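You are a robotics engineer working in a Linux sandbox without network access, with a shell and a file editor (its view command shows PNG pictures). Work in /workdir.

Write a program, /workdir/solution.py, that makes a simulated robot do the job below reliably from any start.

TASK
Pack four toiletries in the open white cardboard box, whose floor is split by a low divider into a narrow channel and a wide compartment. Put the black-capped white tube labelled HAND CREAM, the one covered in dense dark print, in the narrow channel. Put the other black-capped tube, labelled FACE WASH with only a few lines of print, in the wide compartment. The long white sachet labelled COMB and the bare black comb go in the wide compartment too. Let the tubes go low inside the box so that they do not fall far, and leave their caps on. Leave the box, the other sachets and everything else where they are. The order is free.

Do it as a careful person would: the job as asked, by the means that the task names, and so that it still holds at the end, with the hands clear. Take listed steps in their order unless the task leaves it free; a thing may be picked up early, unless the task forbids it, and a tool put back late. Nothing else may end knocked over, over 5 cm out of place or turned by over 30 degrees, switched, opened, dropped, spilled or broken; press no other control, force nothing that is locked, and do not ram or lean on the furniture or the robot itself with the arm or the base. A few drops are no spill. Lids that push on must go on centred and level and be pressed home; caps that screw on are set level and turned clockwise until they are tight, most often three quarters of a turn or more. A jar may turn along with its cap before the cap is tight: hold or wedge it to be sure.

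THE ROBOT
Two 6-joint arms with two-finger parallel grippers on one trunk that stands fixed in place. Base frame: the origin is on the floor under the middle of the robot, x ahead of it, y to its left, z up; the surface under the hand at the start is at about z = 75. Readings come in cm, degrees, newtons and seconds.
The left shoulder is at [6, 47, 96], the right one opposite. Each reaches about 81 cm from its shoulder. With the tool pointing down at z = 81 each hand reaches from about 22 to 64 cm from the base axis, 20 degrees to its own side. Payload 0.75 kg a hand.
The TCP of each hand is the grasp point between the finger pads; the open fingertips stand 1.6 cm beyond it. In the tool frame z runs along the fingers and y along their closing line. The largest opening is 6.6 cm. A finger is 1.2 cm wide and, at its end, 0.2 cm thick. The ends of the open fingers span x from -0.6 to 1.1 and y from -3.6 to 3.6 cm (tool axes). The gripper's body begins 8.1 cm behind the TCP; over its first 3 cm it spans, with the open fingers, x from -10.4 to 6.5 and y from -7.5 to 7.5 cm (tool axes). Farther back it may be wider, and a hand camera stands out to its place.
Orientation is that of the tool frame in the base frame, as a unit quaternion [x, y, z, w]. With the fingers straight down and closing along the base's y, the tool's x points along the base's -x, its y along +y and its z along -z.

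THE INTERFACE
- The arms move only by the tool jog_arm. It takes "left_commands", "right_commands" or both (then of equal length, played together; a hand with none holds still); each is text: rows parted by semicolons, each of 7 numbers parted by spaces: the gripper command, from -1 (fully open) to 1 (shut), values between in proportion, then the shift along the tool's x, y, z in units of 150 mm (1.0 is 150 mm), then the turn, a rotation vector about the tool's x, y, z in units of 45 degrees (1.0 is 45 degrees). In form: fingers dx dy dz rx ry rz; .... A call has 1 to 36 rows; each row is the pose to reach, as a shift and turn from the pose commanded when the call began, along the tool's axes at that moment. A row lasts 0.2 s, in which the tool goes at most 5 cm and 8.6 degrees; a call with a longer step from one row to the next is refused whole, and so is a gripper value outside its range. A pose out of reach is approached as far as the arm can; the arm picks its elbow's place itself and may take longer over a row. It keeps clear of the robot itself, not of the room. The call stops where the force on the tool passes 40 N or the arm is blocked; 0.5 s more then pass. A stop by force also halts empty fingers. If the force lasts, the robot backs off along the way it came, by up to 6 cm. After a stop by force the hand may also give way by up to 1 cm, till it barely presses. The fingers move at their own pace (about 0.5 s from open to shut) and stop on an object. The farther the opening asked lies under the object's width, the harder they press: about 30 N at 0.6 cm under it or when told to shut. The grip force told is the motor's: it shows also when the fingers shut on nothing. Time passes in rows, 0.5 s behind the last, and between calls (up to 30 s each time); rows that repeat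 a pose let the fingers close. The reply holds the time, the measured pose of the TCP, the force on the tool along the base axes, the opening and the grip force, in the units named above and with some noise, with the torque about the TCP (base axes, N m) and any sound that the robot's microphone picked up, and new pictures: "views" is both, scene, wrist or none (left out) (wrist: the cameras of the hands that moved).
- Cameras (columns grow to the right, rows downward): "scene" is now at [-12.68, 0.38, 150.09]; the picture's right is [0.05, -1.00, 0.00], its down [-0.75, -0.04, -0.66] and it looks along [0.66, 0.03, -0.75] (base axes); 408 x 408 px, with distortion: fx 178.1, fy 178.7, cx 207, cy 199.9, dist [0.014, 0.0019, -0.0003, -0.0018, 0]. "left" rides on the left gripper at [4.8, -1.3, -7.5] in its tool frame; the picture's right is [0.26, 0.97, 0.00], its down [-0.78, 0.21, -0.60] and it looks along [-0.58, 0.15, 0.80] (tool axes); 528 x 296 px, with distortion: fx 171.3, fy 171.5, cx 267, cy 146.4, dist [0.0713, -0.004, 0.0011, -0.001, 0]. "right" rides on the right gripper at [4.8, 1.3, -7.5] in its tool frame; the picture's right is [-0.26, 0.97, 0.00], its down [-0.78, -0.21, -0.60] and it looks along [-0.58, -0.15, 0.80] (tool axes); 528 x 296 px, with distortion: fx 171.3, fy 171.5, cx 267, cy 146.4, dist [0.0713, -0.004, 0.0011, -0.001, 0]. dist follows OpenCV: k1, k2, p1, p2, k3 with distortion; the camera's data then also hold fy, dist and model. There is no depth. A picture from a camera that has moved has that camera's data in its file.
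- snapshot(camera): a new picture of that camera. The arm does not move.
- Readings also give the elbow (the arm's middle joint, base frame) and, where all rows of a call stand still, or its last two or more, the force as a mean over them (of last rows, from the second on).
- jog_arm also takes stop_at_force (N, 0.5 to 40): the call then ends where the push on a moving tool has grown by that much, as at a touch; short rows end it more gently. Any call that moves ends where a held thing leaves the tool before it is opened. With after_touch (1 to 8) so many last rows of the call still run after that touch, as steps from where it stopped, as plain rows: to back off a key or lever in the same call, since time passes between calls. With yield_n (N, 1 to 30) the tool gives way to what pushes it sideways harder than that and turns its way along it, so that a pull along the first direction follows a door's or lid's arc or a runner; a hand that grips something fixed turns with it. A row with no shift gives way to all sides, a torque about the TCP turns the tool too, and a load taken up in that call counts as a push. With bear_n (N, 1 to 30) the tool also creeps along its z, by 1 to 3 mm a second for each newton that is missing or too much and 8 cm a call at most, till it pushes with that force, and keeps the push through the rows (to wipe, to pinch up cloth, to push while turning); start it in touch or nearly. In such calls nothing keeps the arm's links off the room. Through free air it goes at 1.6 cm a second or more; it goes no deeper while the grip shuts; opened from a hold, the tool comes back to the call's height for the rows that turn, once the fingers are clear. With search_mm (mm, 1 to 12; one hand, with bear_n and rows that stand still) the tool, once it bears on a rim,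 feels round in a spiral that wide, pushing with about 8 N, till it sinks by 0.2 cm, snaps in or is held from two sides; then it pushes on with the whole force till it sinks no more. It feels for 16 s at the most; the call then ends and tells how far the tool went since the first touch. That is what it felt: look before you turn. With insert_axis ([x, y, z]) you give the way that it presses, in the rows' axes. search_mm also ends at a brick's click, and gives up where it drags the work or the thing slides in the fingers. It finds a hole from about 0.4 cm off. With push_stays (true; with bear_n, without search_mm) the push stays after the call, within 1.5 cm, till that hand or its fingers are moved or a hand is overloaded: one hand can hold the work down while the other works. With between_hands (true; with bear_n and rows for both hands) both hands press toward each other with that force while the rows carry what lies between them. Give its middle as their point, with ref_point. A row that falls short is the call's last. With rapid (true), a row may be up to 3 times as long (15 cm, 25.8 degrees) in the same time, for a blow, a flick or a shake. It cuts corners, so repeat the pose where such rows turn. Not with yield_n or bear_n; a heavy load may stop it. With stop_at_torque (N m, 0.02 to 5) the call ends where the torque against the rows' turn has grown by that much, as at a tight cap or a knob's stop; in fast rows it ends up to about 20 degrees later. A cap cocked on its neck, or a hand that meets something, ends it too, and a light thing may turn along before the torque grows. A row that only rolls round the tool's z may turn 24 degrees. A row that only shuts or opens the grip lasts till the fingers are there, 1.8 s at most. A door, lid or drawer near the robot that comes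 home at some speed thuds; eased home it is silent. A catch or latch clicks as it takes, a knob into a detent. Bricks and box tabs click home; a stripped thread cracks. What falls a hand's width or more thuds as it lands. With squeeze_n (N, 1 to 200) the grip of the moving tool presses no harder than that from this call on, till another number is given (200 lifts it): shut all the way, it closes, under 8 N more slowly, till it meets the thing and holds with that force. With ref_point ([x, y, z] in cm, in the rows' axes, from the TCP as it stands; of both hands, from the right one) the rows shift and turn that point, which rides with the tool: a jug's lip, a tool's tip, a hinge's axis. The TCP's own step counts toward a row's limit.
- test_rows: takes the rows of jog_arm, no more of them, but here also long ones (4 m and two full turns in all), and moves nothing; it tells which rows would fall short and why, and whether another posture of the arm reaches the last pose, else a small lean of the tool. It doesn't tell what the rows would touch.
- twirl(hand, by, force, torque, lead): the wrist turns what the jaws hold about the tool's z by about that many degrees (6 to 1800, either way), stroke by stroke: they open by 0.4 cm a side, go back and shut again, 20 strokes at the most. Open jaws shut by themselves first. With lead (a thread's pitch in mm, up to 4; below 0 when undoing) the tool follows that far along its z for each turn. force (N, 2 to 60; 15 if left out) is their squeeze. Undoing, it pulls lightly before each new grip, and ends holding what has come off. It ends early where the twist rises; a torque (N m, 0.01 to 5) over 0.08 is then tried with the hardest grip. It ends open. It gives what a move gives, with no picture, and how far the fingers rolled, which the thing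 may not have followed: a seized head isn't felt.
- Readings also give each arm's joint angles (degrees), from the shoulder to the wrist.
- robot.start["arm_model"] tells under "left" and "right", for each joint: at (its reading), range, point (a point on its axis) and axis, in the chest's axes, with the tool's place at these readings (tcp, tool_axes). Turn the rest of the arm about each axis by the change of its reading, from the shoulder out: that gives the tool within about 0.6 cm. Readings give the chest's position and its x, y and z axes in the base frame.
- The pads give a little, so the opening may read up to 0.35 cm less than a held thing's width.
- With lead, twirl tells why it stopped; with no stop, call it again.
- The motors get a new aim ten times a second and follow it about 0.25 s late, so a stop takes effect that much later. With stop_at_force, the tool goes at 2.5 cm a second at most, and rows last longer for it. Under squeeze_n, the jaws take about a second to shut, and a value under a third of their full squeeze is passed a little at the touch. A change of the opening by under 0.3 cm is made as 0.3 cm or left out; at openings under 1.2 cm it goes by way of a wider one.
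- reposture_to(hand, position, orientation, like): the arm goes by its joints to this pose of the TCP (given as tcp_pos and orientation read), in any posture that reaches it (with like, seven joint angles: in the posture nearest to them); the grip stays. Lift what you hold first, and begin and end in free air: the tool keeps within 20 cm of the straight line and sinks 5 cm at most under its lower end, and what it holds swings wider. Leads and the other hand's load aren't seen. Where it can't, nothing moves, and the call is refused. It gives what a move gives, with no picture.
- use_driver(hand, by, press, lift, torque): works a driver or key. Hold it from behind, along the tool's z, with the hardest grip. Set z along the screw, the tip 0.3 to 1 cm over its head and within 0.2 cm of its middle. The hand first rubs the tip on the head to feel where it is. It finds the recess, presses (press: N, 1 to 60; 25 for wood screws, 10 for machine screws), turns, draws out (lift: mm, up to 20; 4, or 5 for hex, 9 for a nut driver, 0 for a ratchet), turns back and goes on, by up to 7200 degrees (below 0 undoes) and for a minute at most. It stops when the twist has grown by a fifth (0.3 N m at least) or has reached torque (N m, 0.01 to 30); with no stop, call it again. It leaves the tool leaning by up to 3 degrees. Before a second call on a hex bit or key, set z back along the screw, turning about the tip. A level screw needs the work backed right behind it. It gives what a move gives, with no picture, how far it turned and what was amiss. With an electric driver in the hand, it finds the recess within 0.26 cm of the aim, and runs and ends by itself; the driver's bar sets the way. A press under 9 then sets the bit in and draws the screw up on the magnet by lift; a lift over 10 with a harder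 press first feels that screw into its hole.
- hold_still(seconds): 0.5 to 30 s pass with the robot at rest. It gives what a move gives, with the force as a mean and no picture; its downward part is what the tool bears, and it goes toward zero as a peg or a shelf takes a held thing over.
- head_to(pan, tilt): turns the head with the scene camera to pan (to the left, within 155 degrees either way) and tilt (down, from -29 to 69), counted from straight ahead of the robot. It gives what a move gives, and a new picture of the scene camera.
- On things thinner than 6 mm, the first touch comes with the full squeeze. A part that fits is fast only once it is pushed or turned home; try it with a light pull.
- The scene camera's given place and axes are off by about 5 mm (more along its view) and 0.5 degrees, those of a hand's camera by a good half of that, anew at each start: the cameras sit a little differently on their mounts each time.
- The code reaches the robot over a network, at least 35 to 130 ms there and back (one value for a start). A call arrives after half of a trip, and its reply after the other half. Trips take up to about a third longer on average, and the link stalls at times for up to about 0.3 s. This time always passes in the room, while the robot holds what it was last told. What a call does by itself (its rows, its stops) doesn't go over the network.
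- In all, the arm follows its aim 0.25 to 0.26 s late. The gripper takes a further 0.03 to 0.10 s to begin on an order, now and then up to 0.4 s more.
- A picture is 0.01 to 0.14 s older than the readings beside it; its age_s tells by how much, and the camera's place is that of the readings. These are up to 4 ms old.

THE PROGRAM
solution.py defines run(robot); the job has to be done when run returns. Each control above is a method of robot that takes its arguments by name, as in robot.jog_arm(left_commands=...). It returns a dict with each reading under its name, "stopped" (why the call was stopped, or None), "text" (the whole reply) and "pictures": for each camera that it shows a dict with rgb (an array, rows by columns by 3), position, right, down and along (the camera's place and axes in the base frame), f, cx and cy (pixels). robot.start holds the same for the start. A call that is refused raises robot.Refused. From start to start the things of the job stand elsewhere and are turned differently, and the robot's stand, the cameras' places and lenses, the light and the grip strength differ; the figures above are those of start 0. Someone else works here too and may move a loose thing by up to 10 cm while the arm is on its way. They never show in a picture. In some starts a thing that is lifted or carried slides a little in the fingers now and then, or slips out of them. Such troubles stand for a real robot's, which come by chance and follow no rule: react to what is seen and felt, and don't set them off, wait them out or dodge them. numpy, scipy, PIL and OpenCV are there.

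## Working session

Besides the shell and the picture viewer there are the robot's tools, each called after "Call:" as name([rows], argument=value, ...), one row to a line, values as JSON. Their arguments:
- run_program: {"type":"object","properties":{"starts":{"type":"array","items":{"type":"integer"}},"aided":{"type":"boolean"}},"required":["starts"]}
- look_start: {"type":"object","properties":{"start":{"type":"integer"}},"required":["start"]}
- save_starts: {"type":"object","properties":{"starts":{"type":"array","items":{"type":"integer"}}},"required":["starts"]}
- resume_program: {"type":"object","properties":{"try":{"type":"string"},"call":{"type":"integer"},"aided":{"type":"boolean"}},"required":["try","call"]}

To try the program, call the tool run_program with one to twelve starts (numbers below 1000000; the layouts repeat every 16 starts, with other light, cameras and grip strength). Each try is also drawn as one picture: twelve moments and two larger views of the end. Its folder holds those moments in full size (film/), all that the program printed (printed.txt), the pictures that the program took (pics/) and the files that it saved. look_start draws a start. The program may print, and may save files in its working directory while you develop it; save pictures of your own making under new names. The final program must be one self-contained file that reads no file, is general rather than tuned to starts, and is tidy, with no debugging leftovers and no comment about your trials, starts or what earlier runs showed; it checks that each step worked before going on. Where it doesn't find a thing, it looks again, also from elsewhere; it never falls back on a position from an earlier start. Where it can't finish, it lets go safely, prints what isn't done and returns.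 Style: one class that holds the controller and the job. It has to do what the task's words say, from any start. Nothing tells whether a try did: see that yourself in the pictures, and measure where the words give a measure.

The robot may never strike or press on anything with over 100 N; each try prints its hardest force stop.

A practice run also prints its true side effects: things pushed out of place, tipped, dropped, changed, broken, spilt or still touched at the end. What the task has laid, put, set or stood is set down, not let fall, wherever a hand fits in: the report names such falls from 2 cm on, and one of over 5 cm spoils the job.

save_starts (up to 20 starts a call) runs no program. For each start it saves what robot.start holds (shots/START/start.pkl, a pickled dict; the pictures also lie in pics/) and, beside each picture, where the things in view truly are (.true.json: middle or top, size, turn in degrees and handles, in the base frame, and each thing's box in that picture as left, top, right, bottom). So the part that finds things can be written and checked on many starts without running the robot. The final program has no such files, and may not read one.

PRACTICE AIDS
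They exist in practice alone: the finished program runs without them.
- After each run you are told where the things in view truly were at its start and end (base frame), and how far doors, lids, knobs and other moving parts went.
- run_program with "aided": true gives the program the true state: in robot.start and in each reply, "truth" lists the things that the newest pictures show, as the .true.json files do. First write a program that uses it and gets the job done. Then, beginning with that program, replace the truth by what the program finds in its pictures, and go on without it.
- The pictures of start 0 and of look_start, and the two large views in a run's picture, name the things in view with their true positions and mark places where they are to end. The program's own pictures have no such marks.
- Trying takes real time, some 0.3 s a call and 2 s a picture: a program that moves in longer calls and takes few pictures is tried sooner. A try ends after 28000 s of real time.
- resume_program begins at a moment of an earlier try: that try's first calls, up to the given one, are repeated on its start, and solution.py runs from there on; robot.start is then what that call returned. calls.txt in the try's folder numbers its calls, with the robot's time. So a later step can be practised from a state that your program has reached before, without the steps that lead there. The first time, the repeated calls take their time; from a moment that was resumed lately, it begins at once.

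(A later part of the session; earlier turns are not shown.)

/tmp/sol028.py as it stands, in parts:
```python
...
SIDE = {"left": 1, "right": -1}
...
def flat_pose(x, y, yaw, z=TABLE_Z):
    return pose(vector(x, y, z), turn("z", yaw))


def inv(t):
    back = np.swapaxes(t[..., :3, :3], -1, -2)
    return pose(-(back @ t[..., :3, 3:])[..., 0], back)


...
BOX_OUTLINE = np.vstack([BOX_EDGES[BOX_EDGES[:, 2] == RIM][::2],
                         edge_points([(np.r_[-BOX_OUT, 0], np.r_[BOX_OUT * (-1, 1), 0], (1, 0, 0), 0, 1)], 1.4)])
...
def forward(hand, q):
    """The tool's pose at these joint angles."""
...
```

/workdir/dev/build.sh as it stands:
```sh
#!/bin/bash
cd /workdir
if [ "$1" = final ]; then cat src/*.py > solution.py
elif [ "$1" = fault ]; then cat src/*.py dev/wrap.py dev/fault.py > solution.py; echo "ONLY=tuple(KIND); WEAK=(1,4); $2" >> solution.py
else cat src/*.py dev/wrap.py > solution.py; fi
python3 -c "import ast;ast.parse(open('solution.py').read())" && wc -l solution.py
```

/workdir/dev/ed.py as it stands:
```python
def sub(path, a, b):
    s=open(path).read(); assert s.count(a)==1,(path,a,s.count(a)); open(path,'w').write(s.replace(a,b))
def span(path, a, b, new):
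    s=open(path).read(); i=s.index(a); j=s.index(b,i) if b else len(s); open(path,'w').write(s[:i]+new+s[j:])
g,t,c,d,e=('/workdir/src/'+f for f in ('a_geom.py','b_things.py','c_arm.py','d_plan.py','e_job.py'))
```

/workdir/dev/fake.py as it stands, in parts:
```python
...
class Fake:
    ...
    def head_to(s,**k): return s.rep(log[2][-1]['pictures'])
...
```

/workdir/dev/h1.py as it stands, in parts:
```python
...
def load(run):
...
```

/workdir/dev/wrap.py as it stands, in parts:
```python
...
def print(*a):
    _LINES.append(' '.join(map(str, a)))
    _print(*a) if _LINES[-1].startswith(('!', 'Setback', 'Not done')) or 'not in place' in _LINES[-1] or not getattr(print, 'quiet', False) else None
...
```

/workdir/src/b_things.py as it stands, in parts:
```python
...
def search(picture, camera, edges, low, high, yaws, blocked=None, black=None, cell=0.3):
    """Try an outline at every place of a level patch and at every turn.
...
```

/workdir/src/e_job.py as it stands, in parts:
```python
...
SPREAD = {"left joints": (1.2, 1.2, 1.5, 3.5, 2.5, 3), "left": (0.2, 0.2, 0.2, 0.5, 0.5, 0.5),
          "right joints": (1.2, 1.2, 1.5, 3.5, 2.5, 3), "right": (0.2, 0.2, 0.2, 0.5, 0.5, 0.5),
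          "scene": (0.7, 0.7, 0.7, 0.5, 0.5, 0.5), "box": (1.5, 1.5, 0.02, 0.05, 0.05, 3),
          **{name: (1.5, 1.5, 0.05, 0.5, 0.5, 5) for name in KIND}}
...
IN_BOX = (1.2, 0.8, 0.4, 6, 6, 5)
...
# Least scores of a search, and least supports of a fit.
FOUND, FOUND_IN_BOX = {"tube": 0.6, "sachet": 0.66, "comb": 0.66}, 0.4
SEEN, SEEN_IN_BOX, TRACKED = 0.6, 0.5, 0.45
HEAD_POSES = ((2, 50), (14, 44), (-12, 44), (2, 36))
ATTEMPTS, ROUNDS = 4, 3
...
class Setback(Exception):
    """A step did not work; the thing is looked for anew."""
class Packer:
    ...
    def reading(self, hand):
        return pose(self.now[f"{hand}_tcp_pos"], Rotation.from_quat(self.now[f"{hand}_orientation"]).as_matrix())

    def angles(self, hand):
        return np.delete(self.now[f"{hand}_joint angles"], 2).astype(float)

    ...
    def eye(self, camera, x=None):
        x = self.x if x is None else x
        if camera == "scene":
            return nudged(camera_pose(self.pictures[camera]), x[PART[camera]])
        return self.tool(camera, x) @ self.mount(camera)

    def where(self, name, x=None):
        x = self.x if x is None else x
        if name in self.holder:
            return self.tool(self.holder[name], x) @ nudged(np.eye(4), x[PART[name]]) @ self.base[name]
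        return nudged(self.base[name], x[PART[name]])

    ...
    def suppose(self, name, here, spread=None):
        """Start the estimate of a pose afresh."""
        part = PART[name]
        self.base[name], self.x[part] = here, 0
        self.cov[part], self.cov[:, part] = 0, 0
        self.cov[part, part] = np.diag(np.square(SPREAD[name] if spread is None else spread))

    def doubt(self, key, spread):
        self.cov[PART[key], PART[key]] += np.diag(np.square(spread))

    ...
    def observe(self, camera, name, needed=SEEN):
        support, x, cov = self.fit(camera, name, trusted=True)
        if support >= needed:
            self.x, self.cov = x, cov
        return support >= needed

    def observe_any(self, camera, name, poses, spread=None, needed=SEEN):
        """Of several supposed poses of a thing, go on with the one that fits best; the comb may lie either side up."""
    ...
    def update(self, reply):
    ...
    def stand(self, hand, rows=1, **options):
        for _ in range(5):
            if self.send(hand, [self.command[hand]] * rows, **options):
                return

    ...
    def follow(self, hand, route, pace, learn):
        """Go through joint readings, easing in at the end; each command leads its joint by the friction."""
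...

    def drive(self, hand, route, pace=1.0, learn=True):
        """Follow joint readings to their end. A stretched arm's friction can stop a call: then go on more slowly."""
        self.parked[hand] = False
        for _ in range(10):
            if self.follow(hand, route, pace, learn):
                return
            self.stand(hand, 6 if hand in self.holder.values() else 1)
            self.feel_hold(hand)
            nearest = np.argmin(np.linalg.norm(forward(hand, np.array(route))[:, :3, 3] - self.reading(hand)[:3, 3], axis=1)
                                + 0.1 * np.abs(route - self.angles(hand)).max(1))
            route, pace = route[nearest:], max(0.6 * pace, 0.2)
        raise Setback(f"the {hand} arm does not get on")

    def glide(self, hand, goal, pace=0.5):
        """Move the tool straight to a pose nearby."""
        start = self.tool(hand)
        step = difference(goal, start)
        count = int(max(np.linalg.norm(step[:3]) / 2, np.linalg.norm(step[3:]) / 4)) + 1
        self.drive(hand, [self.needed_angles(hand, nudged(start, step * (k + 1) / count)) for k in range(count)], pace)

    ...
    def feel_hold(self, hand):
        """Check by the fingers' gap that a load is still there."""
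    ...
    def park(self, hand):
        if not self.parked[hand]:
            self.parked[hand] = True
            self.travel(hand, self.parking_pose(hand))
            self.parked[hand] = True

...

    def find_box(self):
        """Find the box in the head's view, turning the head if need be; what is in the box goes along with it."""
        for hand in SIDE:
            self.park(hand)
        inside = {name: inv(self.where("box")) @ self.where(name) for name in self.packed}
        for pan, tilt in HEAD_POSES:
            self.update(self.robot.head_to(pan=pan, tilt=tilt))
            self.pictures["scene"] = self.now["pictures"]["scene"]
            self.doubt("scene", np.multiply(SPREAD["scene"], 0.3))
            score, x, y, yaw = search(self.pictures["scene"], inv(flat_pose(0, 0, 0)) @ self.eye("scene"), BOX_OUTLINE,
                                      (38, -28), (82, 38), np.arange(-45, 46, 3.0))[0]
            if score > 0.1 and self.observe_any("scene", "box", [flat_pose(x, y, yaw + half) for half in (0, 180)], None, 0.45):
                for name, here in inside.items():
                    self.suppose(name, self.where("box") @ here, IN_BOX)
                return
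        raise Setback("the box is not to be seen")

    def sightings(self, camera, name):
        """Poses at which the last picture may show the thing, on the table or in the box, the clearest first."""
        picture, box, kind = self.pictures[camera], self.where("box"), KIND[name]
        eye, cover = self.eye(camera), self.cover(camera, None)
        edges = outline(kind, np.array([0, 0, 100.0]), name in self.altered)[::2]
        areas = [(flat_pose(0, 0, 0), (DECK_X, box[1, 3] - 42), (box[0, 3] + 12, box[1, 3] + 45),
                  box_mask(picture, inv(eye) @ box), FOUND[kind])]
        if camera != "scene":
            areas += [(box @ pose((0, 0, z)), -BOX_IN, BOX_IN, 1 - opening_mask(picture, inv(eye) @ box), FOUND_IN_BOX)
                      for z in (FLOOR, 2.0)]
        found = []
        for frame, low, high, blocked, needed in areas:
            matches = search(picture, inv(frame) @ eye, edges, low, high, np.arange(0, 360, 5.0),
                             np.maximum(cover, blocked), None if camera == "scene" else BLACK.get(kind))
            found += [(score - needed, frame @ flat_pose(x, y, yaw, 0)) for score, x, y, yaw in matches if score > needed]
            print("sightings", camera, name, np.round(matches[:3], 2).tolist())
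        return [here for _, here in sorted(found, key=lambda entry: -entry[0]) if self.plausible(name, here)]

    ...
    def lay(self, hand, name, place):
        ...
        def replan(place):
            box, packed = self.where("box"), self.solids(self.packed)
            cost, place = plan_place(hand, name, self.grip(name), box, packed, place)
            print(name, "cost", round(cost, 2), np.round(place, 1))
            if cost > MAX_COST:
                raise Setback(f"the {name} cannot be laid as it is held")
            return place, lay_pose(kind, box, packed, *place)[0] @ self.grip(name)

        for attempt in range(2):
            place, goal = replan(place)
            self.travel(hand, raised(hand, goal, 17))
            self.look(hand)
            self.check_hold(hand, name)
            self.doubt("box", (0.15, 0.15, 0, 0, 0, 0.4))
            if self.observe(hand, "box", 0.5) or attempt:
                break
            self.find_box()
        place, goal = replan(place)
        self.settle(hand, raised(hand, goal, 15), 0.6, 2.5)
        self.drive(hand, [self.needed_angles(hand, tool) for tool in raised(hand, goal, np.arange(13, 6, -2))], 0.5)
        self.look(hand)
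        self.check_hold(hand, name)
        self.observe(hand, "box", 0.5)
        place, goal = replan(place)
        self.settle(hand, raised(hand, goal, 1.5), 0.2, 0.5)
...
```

Call:
run_program(starts=[62,71,72,75,76,77,78,79,82,83], aided=true)

```text
start 62: the program ran to its end; ended at 282 s after 143 calls; force stops 0; side effects: none; picture: runs/029_start62/film.png
truly, at the start (base frame, cm): hand cream tube middle [32.0, 30.0, 75.9], turned -90.0 degrees; narrow box compartment top [61.7, 24.9, 75.3], turned -93.0 degrees; face wash tube middle [42.0, 19.1, 75.9], turned -92.0 degrees; comb sachet middle [37.0, 8.0, 75.5], turned 0.0 degrees; comb middle [47.2, -14.2, 75.2], turned -12.0 degrees; tube cap middle [26.8, 30.0, 76.3], turned -90.0 degrees; tube cap middle [47.2, 18.9, 76.3], turned -92.0 degrees
truly, at the end (base frame, cm): hand cream tube middle [57.9, 25.1, 76.3], turned -93.0 degrees; narrow box compartment top [61.6, 24.8, 75.3], turned -93.0 degrees; face wash tube middle [64.3, 10.3, 76.5], turned -146.0 degrees; wide box compartment top [61.0, 11.7, 75.3], turned -93.0 degrees; comb sachet middle [61.7, 14.2, 75.7]; comb middle [62.1, 16.2, 76.1], turned 87.0 degrees; tube cap middle [52.8, 25.4, 76.7], turned -93.0 degrees
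! faults {'hand cream': 'drop', 'sachet': 'drop'}
Setback: the hand cream slipped out.
Setback: the sachet slipped out.

start 71: the program ran to its end; ended at 262 s after 126 calls; force stops 0; side effects: none; picture: runs/029_start71/film.png
truly, at the start (base frame, cm): hand cream tube middle [27.0, 20.0, 75.9], turned -90.0 degrees; narrow box compartment top [56.7, 14.9, 75.3], turned -93.0 degrees; face wash tube middle [37.0, 9.1, 75.9], turned -92.0 degrees; wide box compartment top [56.1, 1.8, 75.3], turned -93.0 degrees; comb sachet middle [32.0, -2.0, 75.5], turned 0.0 degrees; comb middle [37.0, -18.7, 75.2], turned 59.0 degrees; tube cap middle [21.8, 20.0, 76.3], turned -90.0 degrees; tube cap middle [42.2, 8.9, 76.3], turned -92.0 degrees; white box middle [56.2, 5.0, 82.5], turned -93.0 degrees
truly, at the end (base frame, cm): hand cream tube middle [54.6, 14.9, 76.3], turned -88.0 degrees; narrow box compartment top [56.7, 14.9, 75.3], turned -93.0 degrees; face wash tube middle [53.5, 1.8, 76.6], turned 118.0 degrees; wide box compartment top [56.1, 1.8, 75.3], turned -93.0 degrees; comb sachet middle [56.2, 4.5, 75.7]; comb middle [53.2, -4.1, 77.0], turned -59.0 degrees
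! faults {'comb': 'drop', 'face wash': 'box'}
Setback: the comb slipped out.

start 72: the program ran to its end; ended at 393 s after 207 calls; force stops 18, the hardest at 49 N; side effects: none; picture: runs/029_start72/film.png
truly, at the start (base frame, cm): hand cream tube middle [27.0, 25.0, 75.9], turned -90.0 degrees; narrow box compartment top [56.7, 19.9, 75.3], turned -93.0 degrees; face wash tube middle [37.0, 14.1, 75.9], turned -92.0 degrees; comb sachet middle [32.0, 3.0, 75.5], turned 0.0 degrees; comb middle [43.9, -14.4, 75.2], turned -109.0 degrees; tube cap middle [21.8, 25.0, 76.3], turned -90.0 degrees; tube cap middle [42.2, 13.9, 76.3], turned -92.0 degrees; white box middle [56.2, 10.0, 82.5], turned -93.0 degrees
truly, at the end (base frame, cm): hand cream tube middle [54.0, 19.8, 76.3], turned -85.0 degrees; narrow box compartment top [57.4, 19.8, 75.3], turned -90.0 degrees; face wash tube middle [56.6, 6.0, 76.6], turned -158.0 degrees; wide box compartment top [57.4, 6.7, 75.3], turned -90.0 degrees; comb sachet middle [58.0, 9.1, 75.7]; comb middle [56.8, 11.3, 76.1], turned -87.0 degrees; tube cap middle [48.9, 19.4, 76.7], turned -85.0 degrees
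! faults {'sachet': 'box', 'hand cream': 'moved'}
Setback: the left arm does not get on.

start 75: the program ran to its end; ended at 256 s after 129 calls; force stops 0; side effects: none; picture: runs/029_start75/film.png
truly, at the start (base frame, cm): hand cream tube middle [27.0, 25.0, 75.9], turned -90.0 degrees; narrow box compartment top [56.7, 19.9, 75.3], turned -93.0 degrees; face wash tube middle [37.0, 14.1, 75.9], turned -92.0 degrees; wide box compartment top [56.1, 6.8, 75.3], turned -93.0 degrees; comb sachet middle [32.0, 3.0, 75.5], turned 0.0 degrees; comb middle [38.7, -4.0, 75.2], turned 8.0 degrees; tube cap middle [21.8, 25.0, 76.3], turned -90.0 degrees; tube cap middle [42.2, 13.9, 76.3], turned -92.0 degrees; white box middle [56.2, 10.0, 82.5], turned -93.0 degrees
truly, at the end (base frame, cm): hand cream tube middle [54.1, 20.2, 76.3], turned -88.0 degrees; narrow box compartment top [56.7, 20.1, 75.3], turned -93.0 degrees; face wash tube middle [50.6, 5.3, 76.3], turned -102.0 degrees; wide box compartment top [56.1, 6.9, 75.3], turned -93.0 degrees; comb sachet middle [57.0, 10.1, 75.8]; comb middle [56.8, 1.4, 75.6], turned 88.0 degrees; tube cap middle [48.9, 20.1, 76.7], turned -88.0 degrees
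! faults {'hand cream': 'drop', 'face wash': 'drop'}
Setback: the hand cream slipped out.
Setback: the face wash slipped out.

start 76: the program ran to its end; ended at 310 s after 140 calls; force stops 1, the hardest at 40 N; side effects: none; picture: runs/029_start76/film.png
truly, at the start (base frame, cm): hand cream tube middle [37.0, 30.0, 75.9], turned -90.0 degrees; face wash tube middle [47.0, 19.1, 75.9], turned -92.0 degrees; comb sachet middle [42.0, 8.0, 75.5], turned 0.0 degrees; comb middle [45.3, -14.4, 75.2], turned 170.0 degrees; tube cap middle [31.8, 30.0, 76.3], turned -90.0 degrees; tube cap middle [52.2, 18.9, 76.3], turned -92.0 degrees; white box middle [66.2, 15.0, 82.5], turned -93.0 degrees
truly, at the end (base frame, cm): hand cream tube middle [64.7, 24.8, 76.3], turned -88.0 degrees; narrow box compartment top [66.0, 24.9, 75.3], turned -93.0 degrees; face wash tube middle [63.7, 11.5, 76.4], turned 112.0 degrees; wide box compartment top [65.4, 11.8, 75.3], turned -93.0 degrees; comb sachet middle [66.6, 14.8, 75.7]; comb middle [63.3, 16.6, 76.2], turned 90.0 degrees
! faults {'face wash': 'moved', 'comb': 'box'}
Setback: the face wash is not where it was.

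start 77: the program ran to its end; ended at 338 s after 168 calls; force stops 0; side effects: none; picture: runs/029_start77/film.png
truly, at the start (base frame, cm): hand cream tube middle [27.0, 25.0, 75.9], turned -90.0 degrees; narrow box compartment top [56.7, 19.9, 75.3], turned -93.0 degrees; face wash tube middle [37.0, 14.1, 75.9], turned -92.0 degrees; wide box compartment top [56.1, 6.8, 75.3], turned -93.0 degrees; comb sachet middle [32.0, 3.0, 75.5], turned 0.0 degrees; comb middle [42.1, -20.3, 75.2], turned 121.0 degrees; tube cap middle [21.8, 25.0, 76.3], turned -90.0 degrees; tube cap middle [42.2, 13.9, 76.3], turned -92.0 degrees; white box middle [56.3, 10.0, 82.5], turned -93.0 degrees
truly, at the end (base frame, cm): hand cream tube middle [52.9, 20.1, 76.3], turned -92.0 degrees; narrow box compartment top [56.7, 19.9, 75.3], turned -93.0 degrees; face wash tube middle [55.2, 5.9, 76.7], turned -159.0 degrees; wide box compartment top [56.1, 6.8, 75.3], turned -93.0 degrees; comb sachet middle [56.4, 8.8, 75.8]; comb middle [56.2, 11.4, 75.9], turned 88.0 degrees; tube cap middle [47.7, 20.3, 76.7], turned -92.0 degrees
! faults {'sachet': 'drop', 'hand cream': 'drop'}
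Setback: the hand cream slipped out.
Setback: the sachet slipped out.

start 78: the program ran to its end; ended at 260 s after 133 calls; force stops 0; side effects: none; picture: runs/029_start78/film.png
truly, at the start (base frame, cm): hand cream tube middle [32.0, 30.0, 75.9], turned -90.0 degrees; face wash tube middle [42.0, 19.1, 75.9], turned -92.0 degrees; comb sachet middle [37.0, 8.0, 75.5], turned 0.0 degrees; comb middle [47.2, -14.2, 75.2], turned -12.0 degrees; tube cap middle [26.8, 30.0, 76.3], turned -90.0 degrees; tube cap middle [47.2, 18.9, 76.3], turned -92.0 degrees; white box middle [61.3, 15.0, 82.5], turned -93.0 degrees
truly, at the end (base frame, cm): hand cream tube middle [58.7, 25.4, 76.3], turned -95.0 degrees; narrow box compartment top [61.6, 24.9, 75.3], turned -92.0 degrees; face wash tube middle [63.4, 10.8, 76.5], turned -124.0 degrees; wide box compartment top [61.0, 11.8, 75.3], turned -92.0 degrees; comb sachet middle [61.2, 13.3, 75.7]; comb middle [61.7, 16.8, 75.9], turned 84.0 degrees; tube cap middle [53.6, 25.8, 76.7], turned -95.0 degrees
! faults {'comb': 'box', 'hand cream': 'box'}

start 79: the program ran to its end; ended at 293 s after 147 calls; force stops 0; side effects: none; picture: runs/029_start79/film.png
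truly, at the start (base frame, cm): hand cream tube middle [27.0, 25.0, 75.9], turned -90.0 degrees; narrow box compartment top [56.7, 19.9, 75.3], turned -93.0 degrees; face wash tube middle [37.0, 14.1, 75.9], turned -92.0 degrees; comb sachet middle [32.0, 3.0, 75.5], turned 0.0 degrees; comb middle [32.0, -18.1, 75.2], turned 133.0 degrees; tube cap middle [42.2, 13.9, 76.3], turned -92.0 degrees; tube cap middle [21.8, 25.0, 76.3], turned -90.0 degrees; white box middle [56.3, 10.0, 82.5], turned -93.0 degrees
truly, at the end (base frame, cm): hand cream tube middle [55.4, 20.1, 76.3], turned -88.0 degrees; narrow box compartment top [56.7, 19.9, 75.3], turned -93.0 degrees; face wash tube middle [55.2, 4.4, 76.5], turned -119.0 degrees; wide box compartment top [56.1, 6.8, 75.3], turned -93.0 degrees; comb sachet middle [56.6, 9.5, 75.8]; comb middle [56.2, 1.5, 75.6], turned -93.0 degrees; tube cap middle [50.3, 20.0, 76.7], turned -88.0 degrees
! faults {'hand cream': 'moved', 'comb': 'moved'}
Setback: the fingers missed the hand cream.
Setback: the comb is not where it was.

start 82: the program ran to its end; ended at 387 s after 187 calls; force stops 0; side effects: none; picture: runs/029_start82/film.png
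truly, at the start (base frame, cm): hand cream tube middle [32.0, 25.0, 75.9], turned -90.0 degrees; face wash tube middle [42.0, 14.1, 75.9], turned -92.0 degrees; comb sachet middle [37.0, 3.0, 75.5], turned 0.0 degrees; comb middle [49.1, -19.7, 75.2], turned 71.0 degrees; tube cap middle [26.8, 25.0, 76.3], turned -90.0 degrees; tube cap middle [47.2, 13.9, 76.3], turned -92.0 degrees
truly, at the end (base frame, cm): hand cream tube middle [59.5, 20.3, 76.3], turned 91.0 degrees; narrow box compartment top [61.7, 20.0, 75.3], turned -93.0 degrees; face wash tube middle [58.2, 6.8, 76.5], turned 115.0 degrees; wide box compartment top [61.1, 6.9, 75.3], turned -93.0 degrees; comb sachet middle [59.9, 9.7, 75.8]; comb middle [61.1, 11.9, 76.1], turned -95.0 degrees
! faults {'hand cream': 'drop', 'sachet': 'drop'}
Setback: the hand cream is not where it was laid.
Setback: the sachet slipped out.

start 83: the program ran to its end; ended at 242 s after 115 calls; force stops 0; side effects: none; picture: runs/029_start83/film.png
truly, at the start (base frame, cm): hand cream tube middle [32.0, 15.0, 75.9], turned -90.0 degrees; face wash tube middle [42.0, 4.1, 75.9], turned -92.0 degrees; comb sachet middle [37.0, -7.0, 75.5], turned 0.0 degrees; comb middle [44.4, -28.0, 75.2], turned -113.0 degrees; tube cap middle [26.8, 15.0, 76.3], turned -90.0 degrees; tube cap middle [47.2, 3.9, 76.3], turned -92.0 degrees
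truly, at the end (base frame, cm): hand cream tube middle [64.1, 10.0, 76.3], turned -96.0 degrees; face wash tube middle [61.5, -3.3, 77.0], turned -83.0 degrees; comb sachet middle [60.7, -2.3, 75.7]; comb middle [61.4, -2.5, 76.1], turned -84.0 degrees
! faults {'sachet': 'moved', 'comb': 'box'}
Setback: the sachet is not where it was.
```

```bash
cd /workdir && sed -n '/FAULT box/,$p' runs/029_start72/notes.txt | cut -c1-190 | head -64; grep -n "FAULT" -A6 runs/029_start72/notes.txt | head -12 | cut -c1-150
```

```text
FAULT box sachet [-5.5 -0.1 -0.  -0.   0.   7.3]
sachet cost 0.45 [  0.4  -0.3 180.   -0.7   0.    0. ]
  [46] fit left box sup 0.51 n 94 at [50.94  9.95 82.5 ] 4.6 moved 0.47 0.9 err [-5.36 -0.05  0.  ] tilt 0 
sachet cost 0.45 [  0.5  -0.3 180.   -0.8  -0.    0. ]
  [47] settle 1 calls, goal [51.4  9.7 92.1] miss [ 0.13  0.05  1.67 -0.16 -0.48  0.44] F [-10.8, 11.4, -0.6] gap 0.16 24.7
  [49] fit left box sup 0.26 n 74 at [50.96  9.92 82.5 ] 4.6 moved 0.11 0.3 err [-5.34 -0.08  0.  ] tilt 0 
sachet cost 0.45 [  0.5  -0.3 180.   -0.4   0.    0. ]
  [52] STOP stopped in row 5 (left hand): the force on the tool passed its limit at 40 N (the readings are from after the stop); the commanded pose is now the measured one [44.1, 45.3, 0.0, 
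  [55] STOP stopped in row 8 (left hand): the force on the tool passed its limit at 40 N (the readings are from after the stop); the commanded pose is now the measured one [44.2, 45.1, 0.0, 
  [58] STOP stopped in row 7 (left hand): the force on the tool passed its limit at 42 N (the readings are from after the stop); the commanded pose is now the measured one [44.4, 45.3, 0.0, 
  [61] STOP stopped in row 9 (left hand): the force on the tool passed its limit at 40 N (the readings are from after the stop); the commanded pose is now the measured one [44.4, 45.4, 0.0, 
  [64] STOP stopped in row 9 (left hand): the force on the tool passed its limit at 40 N (the readings are from after the stop); the commanded pose is now the measured one [44.5, 45.6, 0.0, 
  [67] STOP stopped in row 8 (left hand): the force on the tool passed its limit at 41 N (the readings are from after the stop); the commanded pose is now the measured one [44.6, 45.6, 0.0, 
  [71] STOP stopped in row 6 (left hand): the force on the tool passed its limit at 42 N (the readings are from after the stop); the commanded pose is now the measured one [44.6, 45.6, 0.0, 
  [74] STOP stopped in row 7 (left hand): the force on the tool passed its limit at 45 N (the readings are from after the stop); the commanded pose is now the measured one [44.7, 45.5, 0.0, 
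  [77] STOP stopped in row 9 (left hand): the force on the tool passed its limit at 43 N (the readings are from after the stop); the commanded pose is now the measured one [44.7, 45.4, 0.0, 
  [80] STOP stopped in row 9 (left hand): the force on the tool passed its limit at 42 N (the readings are from after the stop); the commanded pose is now the measured one [44.7, 45.6, 0.0, 
  [83] STOP stopped in row 8 (left hand): the force on the tool passed its limit at 49 N (the readings are from after the stop); the commanded pose is now the measured one [44.7, 45.3, 0.0, 
  [86] STOP stopped in row 9 (left hand): the force on the tool passed its limit at 44 N (the readings are from after the stop); the commanded pose is now the measured one [44.6, 45.6, 0.0, 
  [89] STOP stopped in row 7 (left hand): the force on the tool passed its limit at 42 N (the readings are from after the stop); the commanded pose is now the measured one [44.7, 45.5, 0.0, 
  [92] STOP stopped in row 9 (left hand): the force on the tool passed its limit at 40 N (the readings are from after the stop); the commanded pose is now the measured one [44.6, 45.5, 0.0, 
  [95] STOP stopped in row 9 (left hand): the force on the tool passed its limit at 44 N (the readings are from after the stop); the commanded pose is now the measured one [44.6, 45.5, 0.0, 
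  [98] STOP stopped in row 6 (left hand): the force on the tool passed its limit at 40 N (the readings are from after the stop); the commanded pose is now the measured one [44.6, 45.5, 0.0, 
Setback: the left arm does not get on.
  [101] settle 1 calls, goal [32.1  3.6 78.3] miss [-0.15  0.13  0.1   0.54  0.12 -0.32] F [-4.3, 5.2, 5.2] gap 0.16 25.1
  [106] fit scene box sup 0.81 n 511 at [57.34  9.89 82.5 ] 0.2 moved 0.50 0.2  
  [106] fit scene box sup 0.70 n 513 at [57.39  9.91 82.5 ] -179.7 moved 0.51 0.3  
sightings scene sachet [[0.98, 31.9, 2.99, 85.0], [0.47, 64.9, 43.49, 140.0], [0.43, 37.3, -4.21, 340.0]]
  [108] fit left box sup 0.72 n 36 at [57.53  9.92 82.5 ] 0.2 moved 0.30 0.1 err [0.13 0.12 0.  ] tilt 0 
  [108] fit left sachet sup 0.73 n 96 at [32.15  2.76 75.44] 86.8 moved 0.42 1.8 err [-0.15 -0.04 -0.06] tilt None 
sachet left 0.67 [-0.1 26.5  1. ] [  0.6  -0.2 180.    0.7   0.5   0. ]
  [110] fit left sachet sup 0.73 n 48 at [32.12  2.83 75.44] 86.4 moved 0.09 0.3 err [-0.18  0.03 -0.06] tilt None 
  [111] settle 1 calls, goal [32.1  3.1 80.8] miss [-0.06 -0.02  0.09  0.15  0.07  0.19] F [2.6, -3.5, 6.5] gap 3.56 0.1
  [112] fit left sachet sup 0.97 n 35 at [32.14  2.87 75.44] 86.6 moved 0.04 0.2 err [-0.16  0.07 -0.06] tilt None 
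  [114] settle 2 calls, goal [32.2  3.2 78.3] miss [ 0.02  0.02  0.44  0.12 -0.37 -0.08] F [-11.5, 13.1, 4.8] gap 3.56 0.2
down [ 0.24 -0.3   0.22 -0.54 -1.15  0.03]
gap 0.2 5.44 [ 0.4  -0.38  0.25 -0.88 -1.37  0.49]
sachet cost 0.49 [  0.6  -0.1 180.    1.    0.    0. ]
  [121] fit left box sup 0.96 n 91 at [57.41  9.81 82.5 ] 0.4 moved 0.38 0.5 err [0.01 0.01 0.  ] tilt 0 
sachet cost 0.49 [  0.6  -0.2 180.    1.   -0.    0. ]
  [121] settle 0 calls, goal [56.4 10.8 92.1] miss [-0.19  0.33  1.97 -0.02 -0.26 -0.28] F [-12.3, 9.9, 0.3] gap 0.2 17.7
  [123] fit left box sup 0.97 n 73 at [57.47  9.73 82.5 ] 0.4 moved 0.14 0.2 err [ 0.07 -0.07  0.  ] tilt 0 
sachet cost 0.5 [  0.6  -0.2 180.    1.    0.    0. ]
  [125] settle 2 calls, goal [57.7  9.6 78.6] miss [ 0.08  0.07 -0.01 -0.03  0.07  0.51] F [2.3, -2.7, -5.5] gap 0.2 16.9
down [ 0.13  0.12  0.88  0.25 -0.35 -0.18]
  [129] fit left box sup 0.90 n 117 at [57.46  9.77 82.5 ] 0.4 moved 0.07 0.2 err [ 0.06 -0.03  0.  ] tilt 0 
  [129] fit left sachet sup 0.90 n 40 at [59.07  9.16 75.88] 179.0 moved 1.18 6.0 err [ 0.97 -0.04 -0.02] tilt None 
  [131] fit left box sup 0.82 n 34 at [57.48  9.81 82.5 ] 0.5 moved 0.17 0.1 err [0.08 0.01 0.  ] tilt 0 
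  [131] fit left comb sup 0.90 n 124 at [ 43.78 -14.3   75.21] -18.7 moved 0.49 1.3 err [-0.12  0.1   0.01] tilt 0 
  [131] fit left comb sup 0.78 n 124 at [ 43.83 -14.18  75.2 ] -20.1 moved 0.60 0.2 err [-0.07  0.22  0.  ] tilt 0 
  [131] fit left comb sup 0.60 n 124 at [ 43.81 -14.34  75.2 ] 160.5 moved 0.46 0.5 err [-0.09  0.06 -0.  ] tilt 0 
  [131] fit left comb sup 0.64 n 124 at [ 43.82 -14.29  75.2 ] 160.9 moved 0.50 0.9 err [-0.08  0.11 -0.  ] tilt 0 
comb left 5.35 [-6.7 36.2  0. ] [  2.7  -3.2 -39.9   8.2 -22.7   0. ]
relay right left 1.1558967182935809 0.029985776630131487 [ 0.9 -6.4  0. ] [26.91893955  8.54113862] -92.8034160357492
  [134] fit right box sup 0.78 n 436 at [57.44  9.72 82.5 ] 0.4 moved 1.67 1.9 err [ 0.04 -0.08 -0.  ] tilt 0 
  [136] fit right box sup 0.69 n 351 at [57.45  9.68 82.5 ] 0.6 moved 0.43 0.3 err [ 0.05 -0.12 -0.  ] tilt 0 
  [138] fit right comb sup 0.96 n 97 at [ 44.01 -14.26  75.21] -18.8 moved 0.43 0.1 err [0.11 0.14 0.01] tilt 0 
  [139] settle 1 calls, goal [ 45.3 -14.7  80.6] miss [-0.18 -0.02 -0.17 -0.31 -0.06  0.3 ] F [-7.6, -6.6, 3.8] gap 4.0 0.2
  [140] fit right comb sup 0.98 n 93 at [ 44.08 -14.27  75.21] -18.8 moved 0.07 0.1 err [0.18 0.13 0.01] tilt 0 
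  [143] settle 3 calls, goal [ 45.4 -14.7  78.1] miss [ 0.07  0.08  0.31  0.28 -0.5  -0.04] F [-6.4, -3.6, 3.7] gap 4.0 0.0
down [-0.13 -0.2  -0.26 -0.03 -0.32  0.02]
gap 2.52 2.5 [-0.14 -0.32 -0.27  0.01  0.02 -0.23]
  [146] fit right comb sup 0.81 n 62 at [ 43.98 -14.56  74.94] -19.5 moved 0.05 0.5 err [ 0.18  0.04 -0.26] tilt 0 hand [-0.   0.  -0.   0.1  0.1  0.5]
  [148] fit right comb sup 0.93 n 60 at [ 44.22 -14.56  80.72] -19.5 moved 0.16 0.7 err [ 0.32  0.04 -0.18] tilt 0 hand [-0.1  0.  -0.1 -0.5 -0.5 -0.1]
17:FAULT moved hand cream [ 2.1 -2.2  0.   0.   0.   5.2]
18-hand cream left 2.59 [3.4 2.7 0. ] [ -3.1  10.1   0.8 -22.   20.4   0. ]
19-  [13] fit left hand cream sup 0.94 n 48 at [27.15 24.98 75.89] 0.5 moved 2.95 4.8 err [ 0.15 -0.02 -0.01] tilt 86 
20-  [14] settle 1 calls, goal [30.8 25.  80.6] miss [ 0.07 -0.03  0.17 -0.17 -0.2   0.09] F [2.2, -4.1, 7.4] gap 5.4 0.1
21-  [15] fit left hand cream sup 0.95 n 55 at [27.21 25.01 75.9 ] 0.3 moved 0.09 0.2 err [ 0.21  0.01 -0.  ] tilt 86 
22-  [16] settle 1 calls, goal [30.8 25.  78.1] miss [-0.   -0.04  0.05 -0.3   0.1   0.14] F [3.2, -3.6, 7.1] gap 5.4 0.1
23-down [-0.1   0.11 -0.05  0.21  0.19 -0.61]
--
45:FAULT box sachet [-5.5 -0.1 -0.  -0.   0.   7.3]
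46-sachet cost 0.45 [  0.4  -0.3 180.   -0.7   0.    0. ]
47-  [46] fit left box sup 0.51 n 94 at [50.94  9.95 82.5 ] 4.6 moved 0.47 0.9 err [-5.36 -0.05  0.  ] tilt 0 
48-sachet cost 0.45 [  0.5  -0.3 180.   -0.8  -0.    0. ]
```

```bash
cd /workdir && python3 - <<'E'
import glob,re,numpy as np,pickle
first,second=[],[]
for f in sorted(glob.glob('runs/02[1-489]_*/notes.txt')):
    L=open(f).read().split('\n'); 
    k=0
    for i,l in enumerate(L):
        if re.match(r'(hand cream|face wash|sachet|comb) cost',l):
            # box fits until next cost line
            seg=[]
            for m in L[i+1:]:
                if re.match(r'(hand cream|face wash|sachet|comb) (cost|left|right)|down|Setback',m): break
                seg.append(m)
            bf=[m for m in seg if re.search(r'fit (left|right) box',m)]
            if bf:
                m=bf[0]; sup=float(re.search(r'sup (\S+)',m).group(1)); n=int(re.search(r' n (\d+)',m).group(1)); e=re.search(r'err \[(.*?)\]',m)
                err=np.linalg.norm(np.array(e.group(1).split(),float)[:2]) if e else np.nan
                (second if any('settle' in s for s in seg[:seg.index(m)]) else first).append((sup,n,round(float(err),1),f[5:16],l[:4]))
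for nm,v in(('first',first),('second',second)):
    v.sort(); print(nm,len(v)); print(' '.join('%.2f/%d/%s'%a[:3] for a in v[:45])); print(np.percentile([a[0] for a in v],[25,50,75]))
print()
for f in sorted(glob.glob('runs/0[12]*/log.pkl')):
    L=pickle.load(open(f,'rb')); 
    if not isinstance(L,dict): continue
    L=L['log']; S=[(i,l) for i,l in enumerate(L) if l[2].get('stopped') and l[0]=='jog_arm']
    if S and '029_start72' not in f:
        print(f[5:16],[(i,l[2][('left' if 'left_commands' in l[1] else 'right')+'_tcp_pos']) for i,l in S][:7])
E
```

```text
first 231
0.08/62/6.6 0.13/115/6.4 0.15/107/8.0 0.19/104/6.1 0.20/35/4.5 0.23/48/3.4 0.26/123/3.4 0.29/95/5.5 0.32/201/6.3 0.38/21/7.0 0.51/94/5.4 0.55/115/3.2 0.64/114/0.3 0.67/30/nan 0.67/44/nan 0.67/56/0.7 0.68/125/0.8 0.70/41/0.3 0.70/109/0.6 0.71/121/0.5 0.71/128/nan 0.72/39/0.7 0.73/26/0.5 0.73/43/nan 0.73/48/0.6 0.73/108/0.4 0.73/149/0.7 0.74/50/0.1 0.75/48/0.2 0.75/123/0.5 0.76/95/0.7 0.77/43/nan 0.77/47/0.5 0.77/48/0.2 0.77/60/0.9 0.77/95/0.5 0.77/189/0.3 0.78/23/0.9 0.78/37/0.1 0.78/46/nan 0.78/46/nan 0.78/112/0.2 0.78/125/0.7 0.79/43/0.9 0.79/46/0.4
[0.8  0.87 0.92]
second 221
0.18/96/3.2 0.26/74/5.3 0.46/71/0.8 0.47/64/nan 0.49/69/0.5 0.50/78/0.9 0.51/61/0.4 0.51/64/0.6 0.51/71/0.8 0.51/72/0.5 0.51/75/0.7 0.52/74/0.2 0.53/72/nan 0.53/73/nan 0.53/75/0.7 0.54/24/nan 0.55/65/0.6 0.55/71/0.8 0.56/25/0.2 0.56/71/0.9 0.56/73/0.6 0.56/73/0.8 0.56/84/0.2 0.57/67/nan 0.57/72/0.3 0.57/77/0.2 0.57/77/0.8 0.58/43/0.8 0.58/60/0.9 0.58/69/0.7 0.58/77/nan 0.58/79/0.1 0.58/79/0.6 0.59/75/0.4 0.59/75/0.7 0.59/90/0.8 0.60/68/nan 0.60/68/0.9 0.60/70/nan 0.60/75/nan 0.60/77/nan 0.60/87/nan 0.61/64/0.5 0.61/66/nan 0.61/77/nan
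[0.63 0.75 0.84]

014_start1/ [(39, [31.26, 3.46, 77.13])]
014_start11 [(42, [31.94, -0.67, 77.96])]
014_start12 [(42, [41.89, 7.62, 77.14])]
014_start2/ [(39, [35.43, 2.46, 76.5])]
014_start6/ [(60, [31.37, -13.2, 76.8]), (86, [52.13, -18.36, 83.23]), (90, [52.07, -18.33, 83.23]), (115, [54.22, 5.27, 88.66]), (117, [53.93, 5.75, 88.7]), (119, [54.01, 5.72, 88.72]), (121, [54.04, 5.68, 88.72])]
018_start11 [(47, [54.28, 11.24, 88.97])]
021_start40 [(86, [26.84, 6.3, 77.18])]
022_start20 [(83, [25.92, 5.56, 76.72])]
022_start30 [(68, [38.91, -9.44, 76.52])]
023_start48 [(71, [37.22, -23.62, 77.21])]
023_start51 [(211, [44.43, -4.69, 85.11]), (214, [44.46, -4.66, 84.99]), (217, [44.47, -4.72, 84.91]), (220, [44.45, -4.77, 84.91]), (223, [44.47, -4.84, 84.85]), (226, [44.39, -4.91, 84.89]), (229, [44.4, -4.97, 84.88])]
024_start58 [(23, [30.79, 15.95, 95.77])]
024_start59 [(30, [56.03, 18.62, 82.07])]
024_start60 [(24, [64.74, 25.96, 97.62]), (74, [66.32, 14.59, 80.7]), (77, [66.08, 14.8, 80.85]), (82, [65.19, 15.29, 88.21])]
024_start61 [(24, [50.59, 22.22, 101.12])]
024_start67 [(31, [62.3, 9.86, 84.39]), (138, [40.67, 6.66, 98.2])]
028_start59 [(118, [36.7, 13.61, 77.03])]
029_start76 [(53, [65.31, 15.35, 88.2])]
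```

```bash
cd /workdir && python3 - <<'E'
import sys; sys.path.insert(0,'dev')
from ed import *
span(e,'    def drive(self','    def glide(','''    def drive(self, hand, route, pace=1.0, learn=True):
        """Follow joint readings to their end.

        A stretched arm's friction can stop a call: then go on more slowly. Unless the hand is on its way up,
        something may also be in the way, so give up soon.
        """
        self.parked[hand] = False
        patience = 10
        while not self.follow(hand, route, pace, learn):
            self.stand(hand, 6 if hand in self.holder.values() else 1)
            self.feel_hold(hand)
            ways = forward(hand, np.array(route))[:, :3, 3] - self.reading(hand)[:3, 3]
            nearest = np.argmin(np.linalg.norm(ways, axis=1) + 0.1 * np.abs(route - self.angles(hand)).max(1))
            patience -= 1 if ways[nearest:nearest + 3, 2].mean() > 0.3 else 4
            if patience <= 0:
                raise Setback(f"the {hand} arm does not get on")
            route, pace = route[nearest:], max(0.6 * pace, 0.2)

''')
sub(e,'''            if self.observe(hand, "box", 0.5) or attempt:''','''            if self.observe(hand, "box") or attempt:''')
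sub(e,'''        self.observe(hand, "box", 0.5)
        place, goal = replan(place)
''','''        if not self.observe(hand, "box", FROM_INSIDE):
            raise Setback("the box is not where it was")
        place, goal = replan(place)
''')
sub(e,'SEEN, SEEN_IN_BOX, TRACKED = 0.6, 0.5, 0.45','SEEN, SEEN_IN_BOX, TRACKED, FROM_INSIDE = 0.6, 0.5, 0.45, 0.35')
span(e,'    def find_box(self','    def sightings(','''    def find_box(self):
        """Find the box in the head's view, turning the head if need be; what is in the box goes along with it."""
        for hand in SIDE:
            self.park(hand)
        inside = {name: inv(self.where("box")) @ self.where(name) for name in self.packed}
        known = self.base.copy(), self.x.copy(), self.cov.copy()
        for pan, tilt in HEAD_POSES:
            self.update(self.robot.head_to(pan=pan, tilt=tilt))
            picture = self.pictures["scene"] = self.now["pictures"]["scene"]
            self.doubt("scene", np.multiply(SPREAD["scene"], 0.3))
            score, x, y, yaw = search(picture, inv(flat_pose(0, 0, 0)) @ self.eye("scene"), BOX_OUTLINE, *WORKPLACE,
                                      np.arange(-45, 46, 3.0))[0]
            poses = [flat_pose(x, y, yaw), flat_pose(x, y, yaw + 180)]
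            if score > FOUND["box"] and self.observe_any("scene", "box", poses, None, TRACKED):
                for name, here in inside.items():
                    self.suppose(name, self.where("box") @ here, IN_BOX)
                return
        self.base, self.x, self.cov = known
        raise Setback("the box is not to be seen")

''')
sub(e,'FOUND, FOUND_IN_BOX = {"tube": 0.6, "sachet": 0.66, "comb": 0.66}, 0.4','FOUND, FOUND_IN_BOX = {"box": 0.1, "tube": 0.6, "sachet": 0.66, "comb": 0.66}, 0.4')
sub(e,'HEAD_POSES = (','# The part of the table in which the arms can reach into a box, from its low to its high corner.\nWORKPLACE = ((38, -28), (82, 38))\nHEAD_POSES = (')
E
grep -n "print(" src/*.py | cut -c1-150; awk 'length>120{print FILENAME":"FNR": "length}' src/*.py | wc -l;  dev/build.sh fault "COUNT=4; KINDS=('box','box','slide'); WEAK=(3,8)"
```

```text
src/d_plan.py:197:        print("slide", round(likeness(*slide), 2), round(likeness(*best), 2), np.round(best, 1))
src/e_job.py:420:            print("sightings", camera, name, np.round(matches[:3], 2).tolist())
src/e_job.py:490:        print(prints)
src/e_job.py:524:        print("down", np.round(difference(self.tool(hand), goal), 2))
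src/e_job.py:527:        print("gap", self.gap(hand), width_at(kind, grip[0]), np.round(difference(self.tool(hand), goal), 2))
src/e_job.py:583:            print(name, "cost", round(cost, 2), np.round(place, 1))
src/e_job.py:607:        print("down", np.round(difference(self.tool(hand), goal), 2))
src/e_job.py:622:        print(name, hand, round(cost, 2), np.round(grip, 1), np.round(place, 1))
src/e_job.py:630:                print("relay", giver, taker, ideal[taker][0], relays[giver][0], np.round(relays[giver][1], 1), relays[giver][2][:2, 3
src/e_job.py:665:                print(f"Setback: {setback}.")
src/e_job.py:681:        print("unseen", unseen)
src/e_job.py:699:                print(f"Setback: {setback}.")
src/e_job.py:707:                print(f"Not done: the {name} is not in its compartment.")
21
1630 solution.py
```

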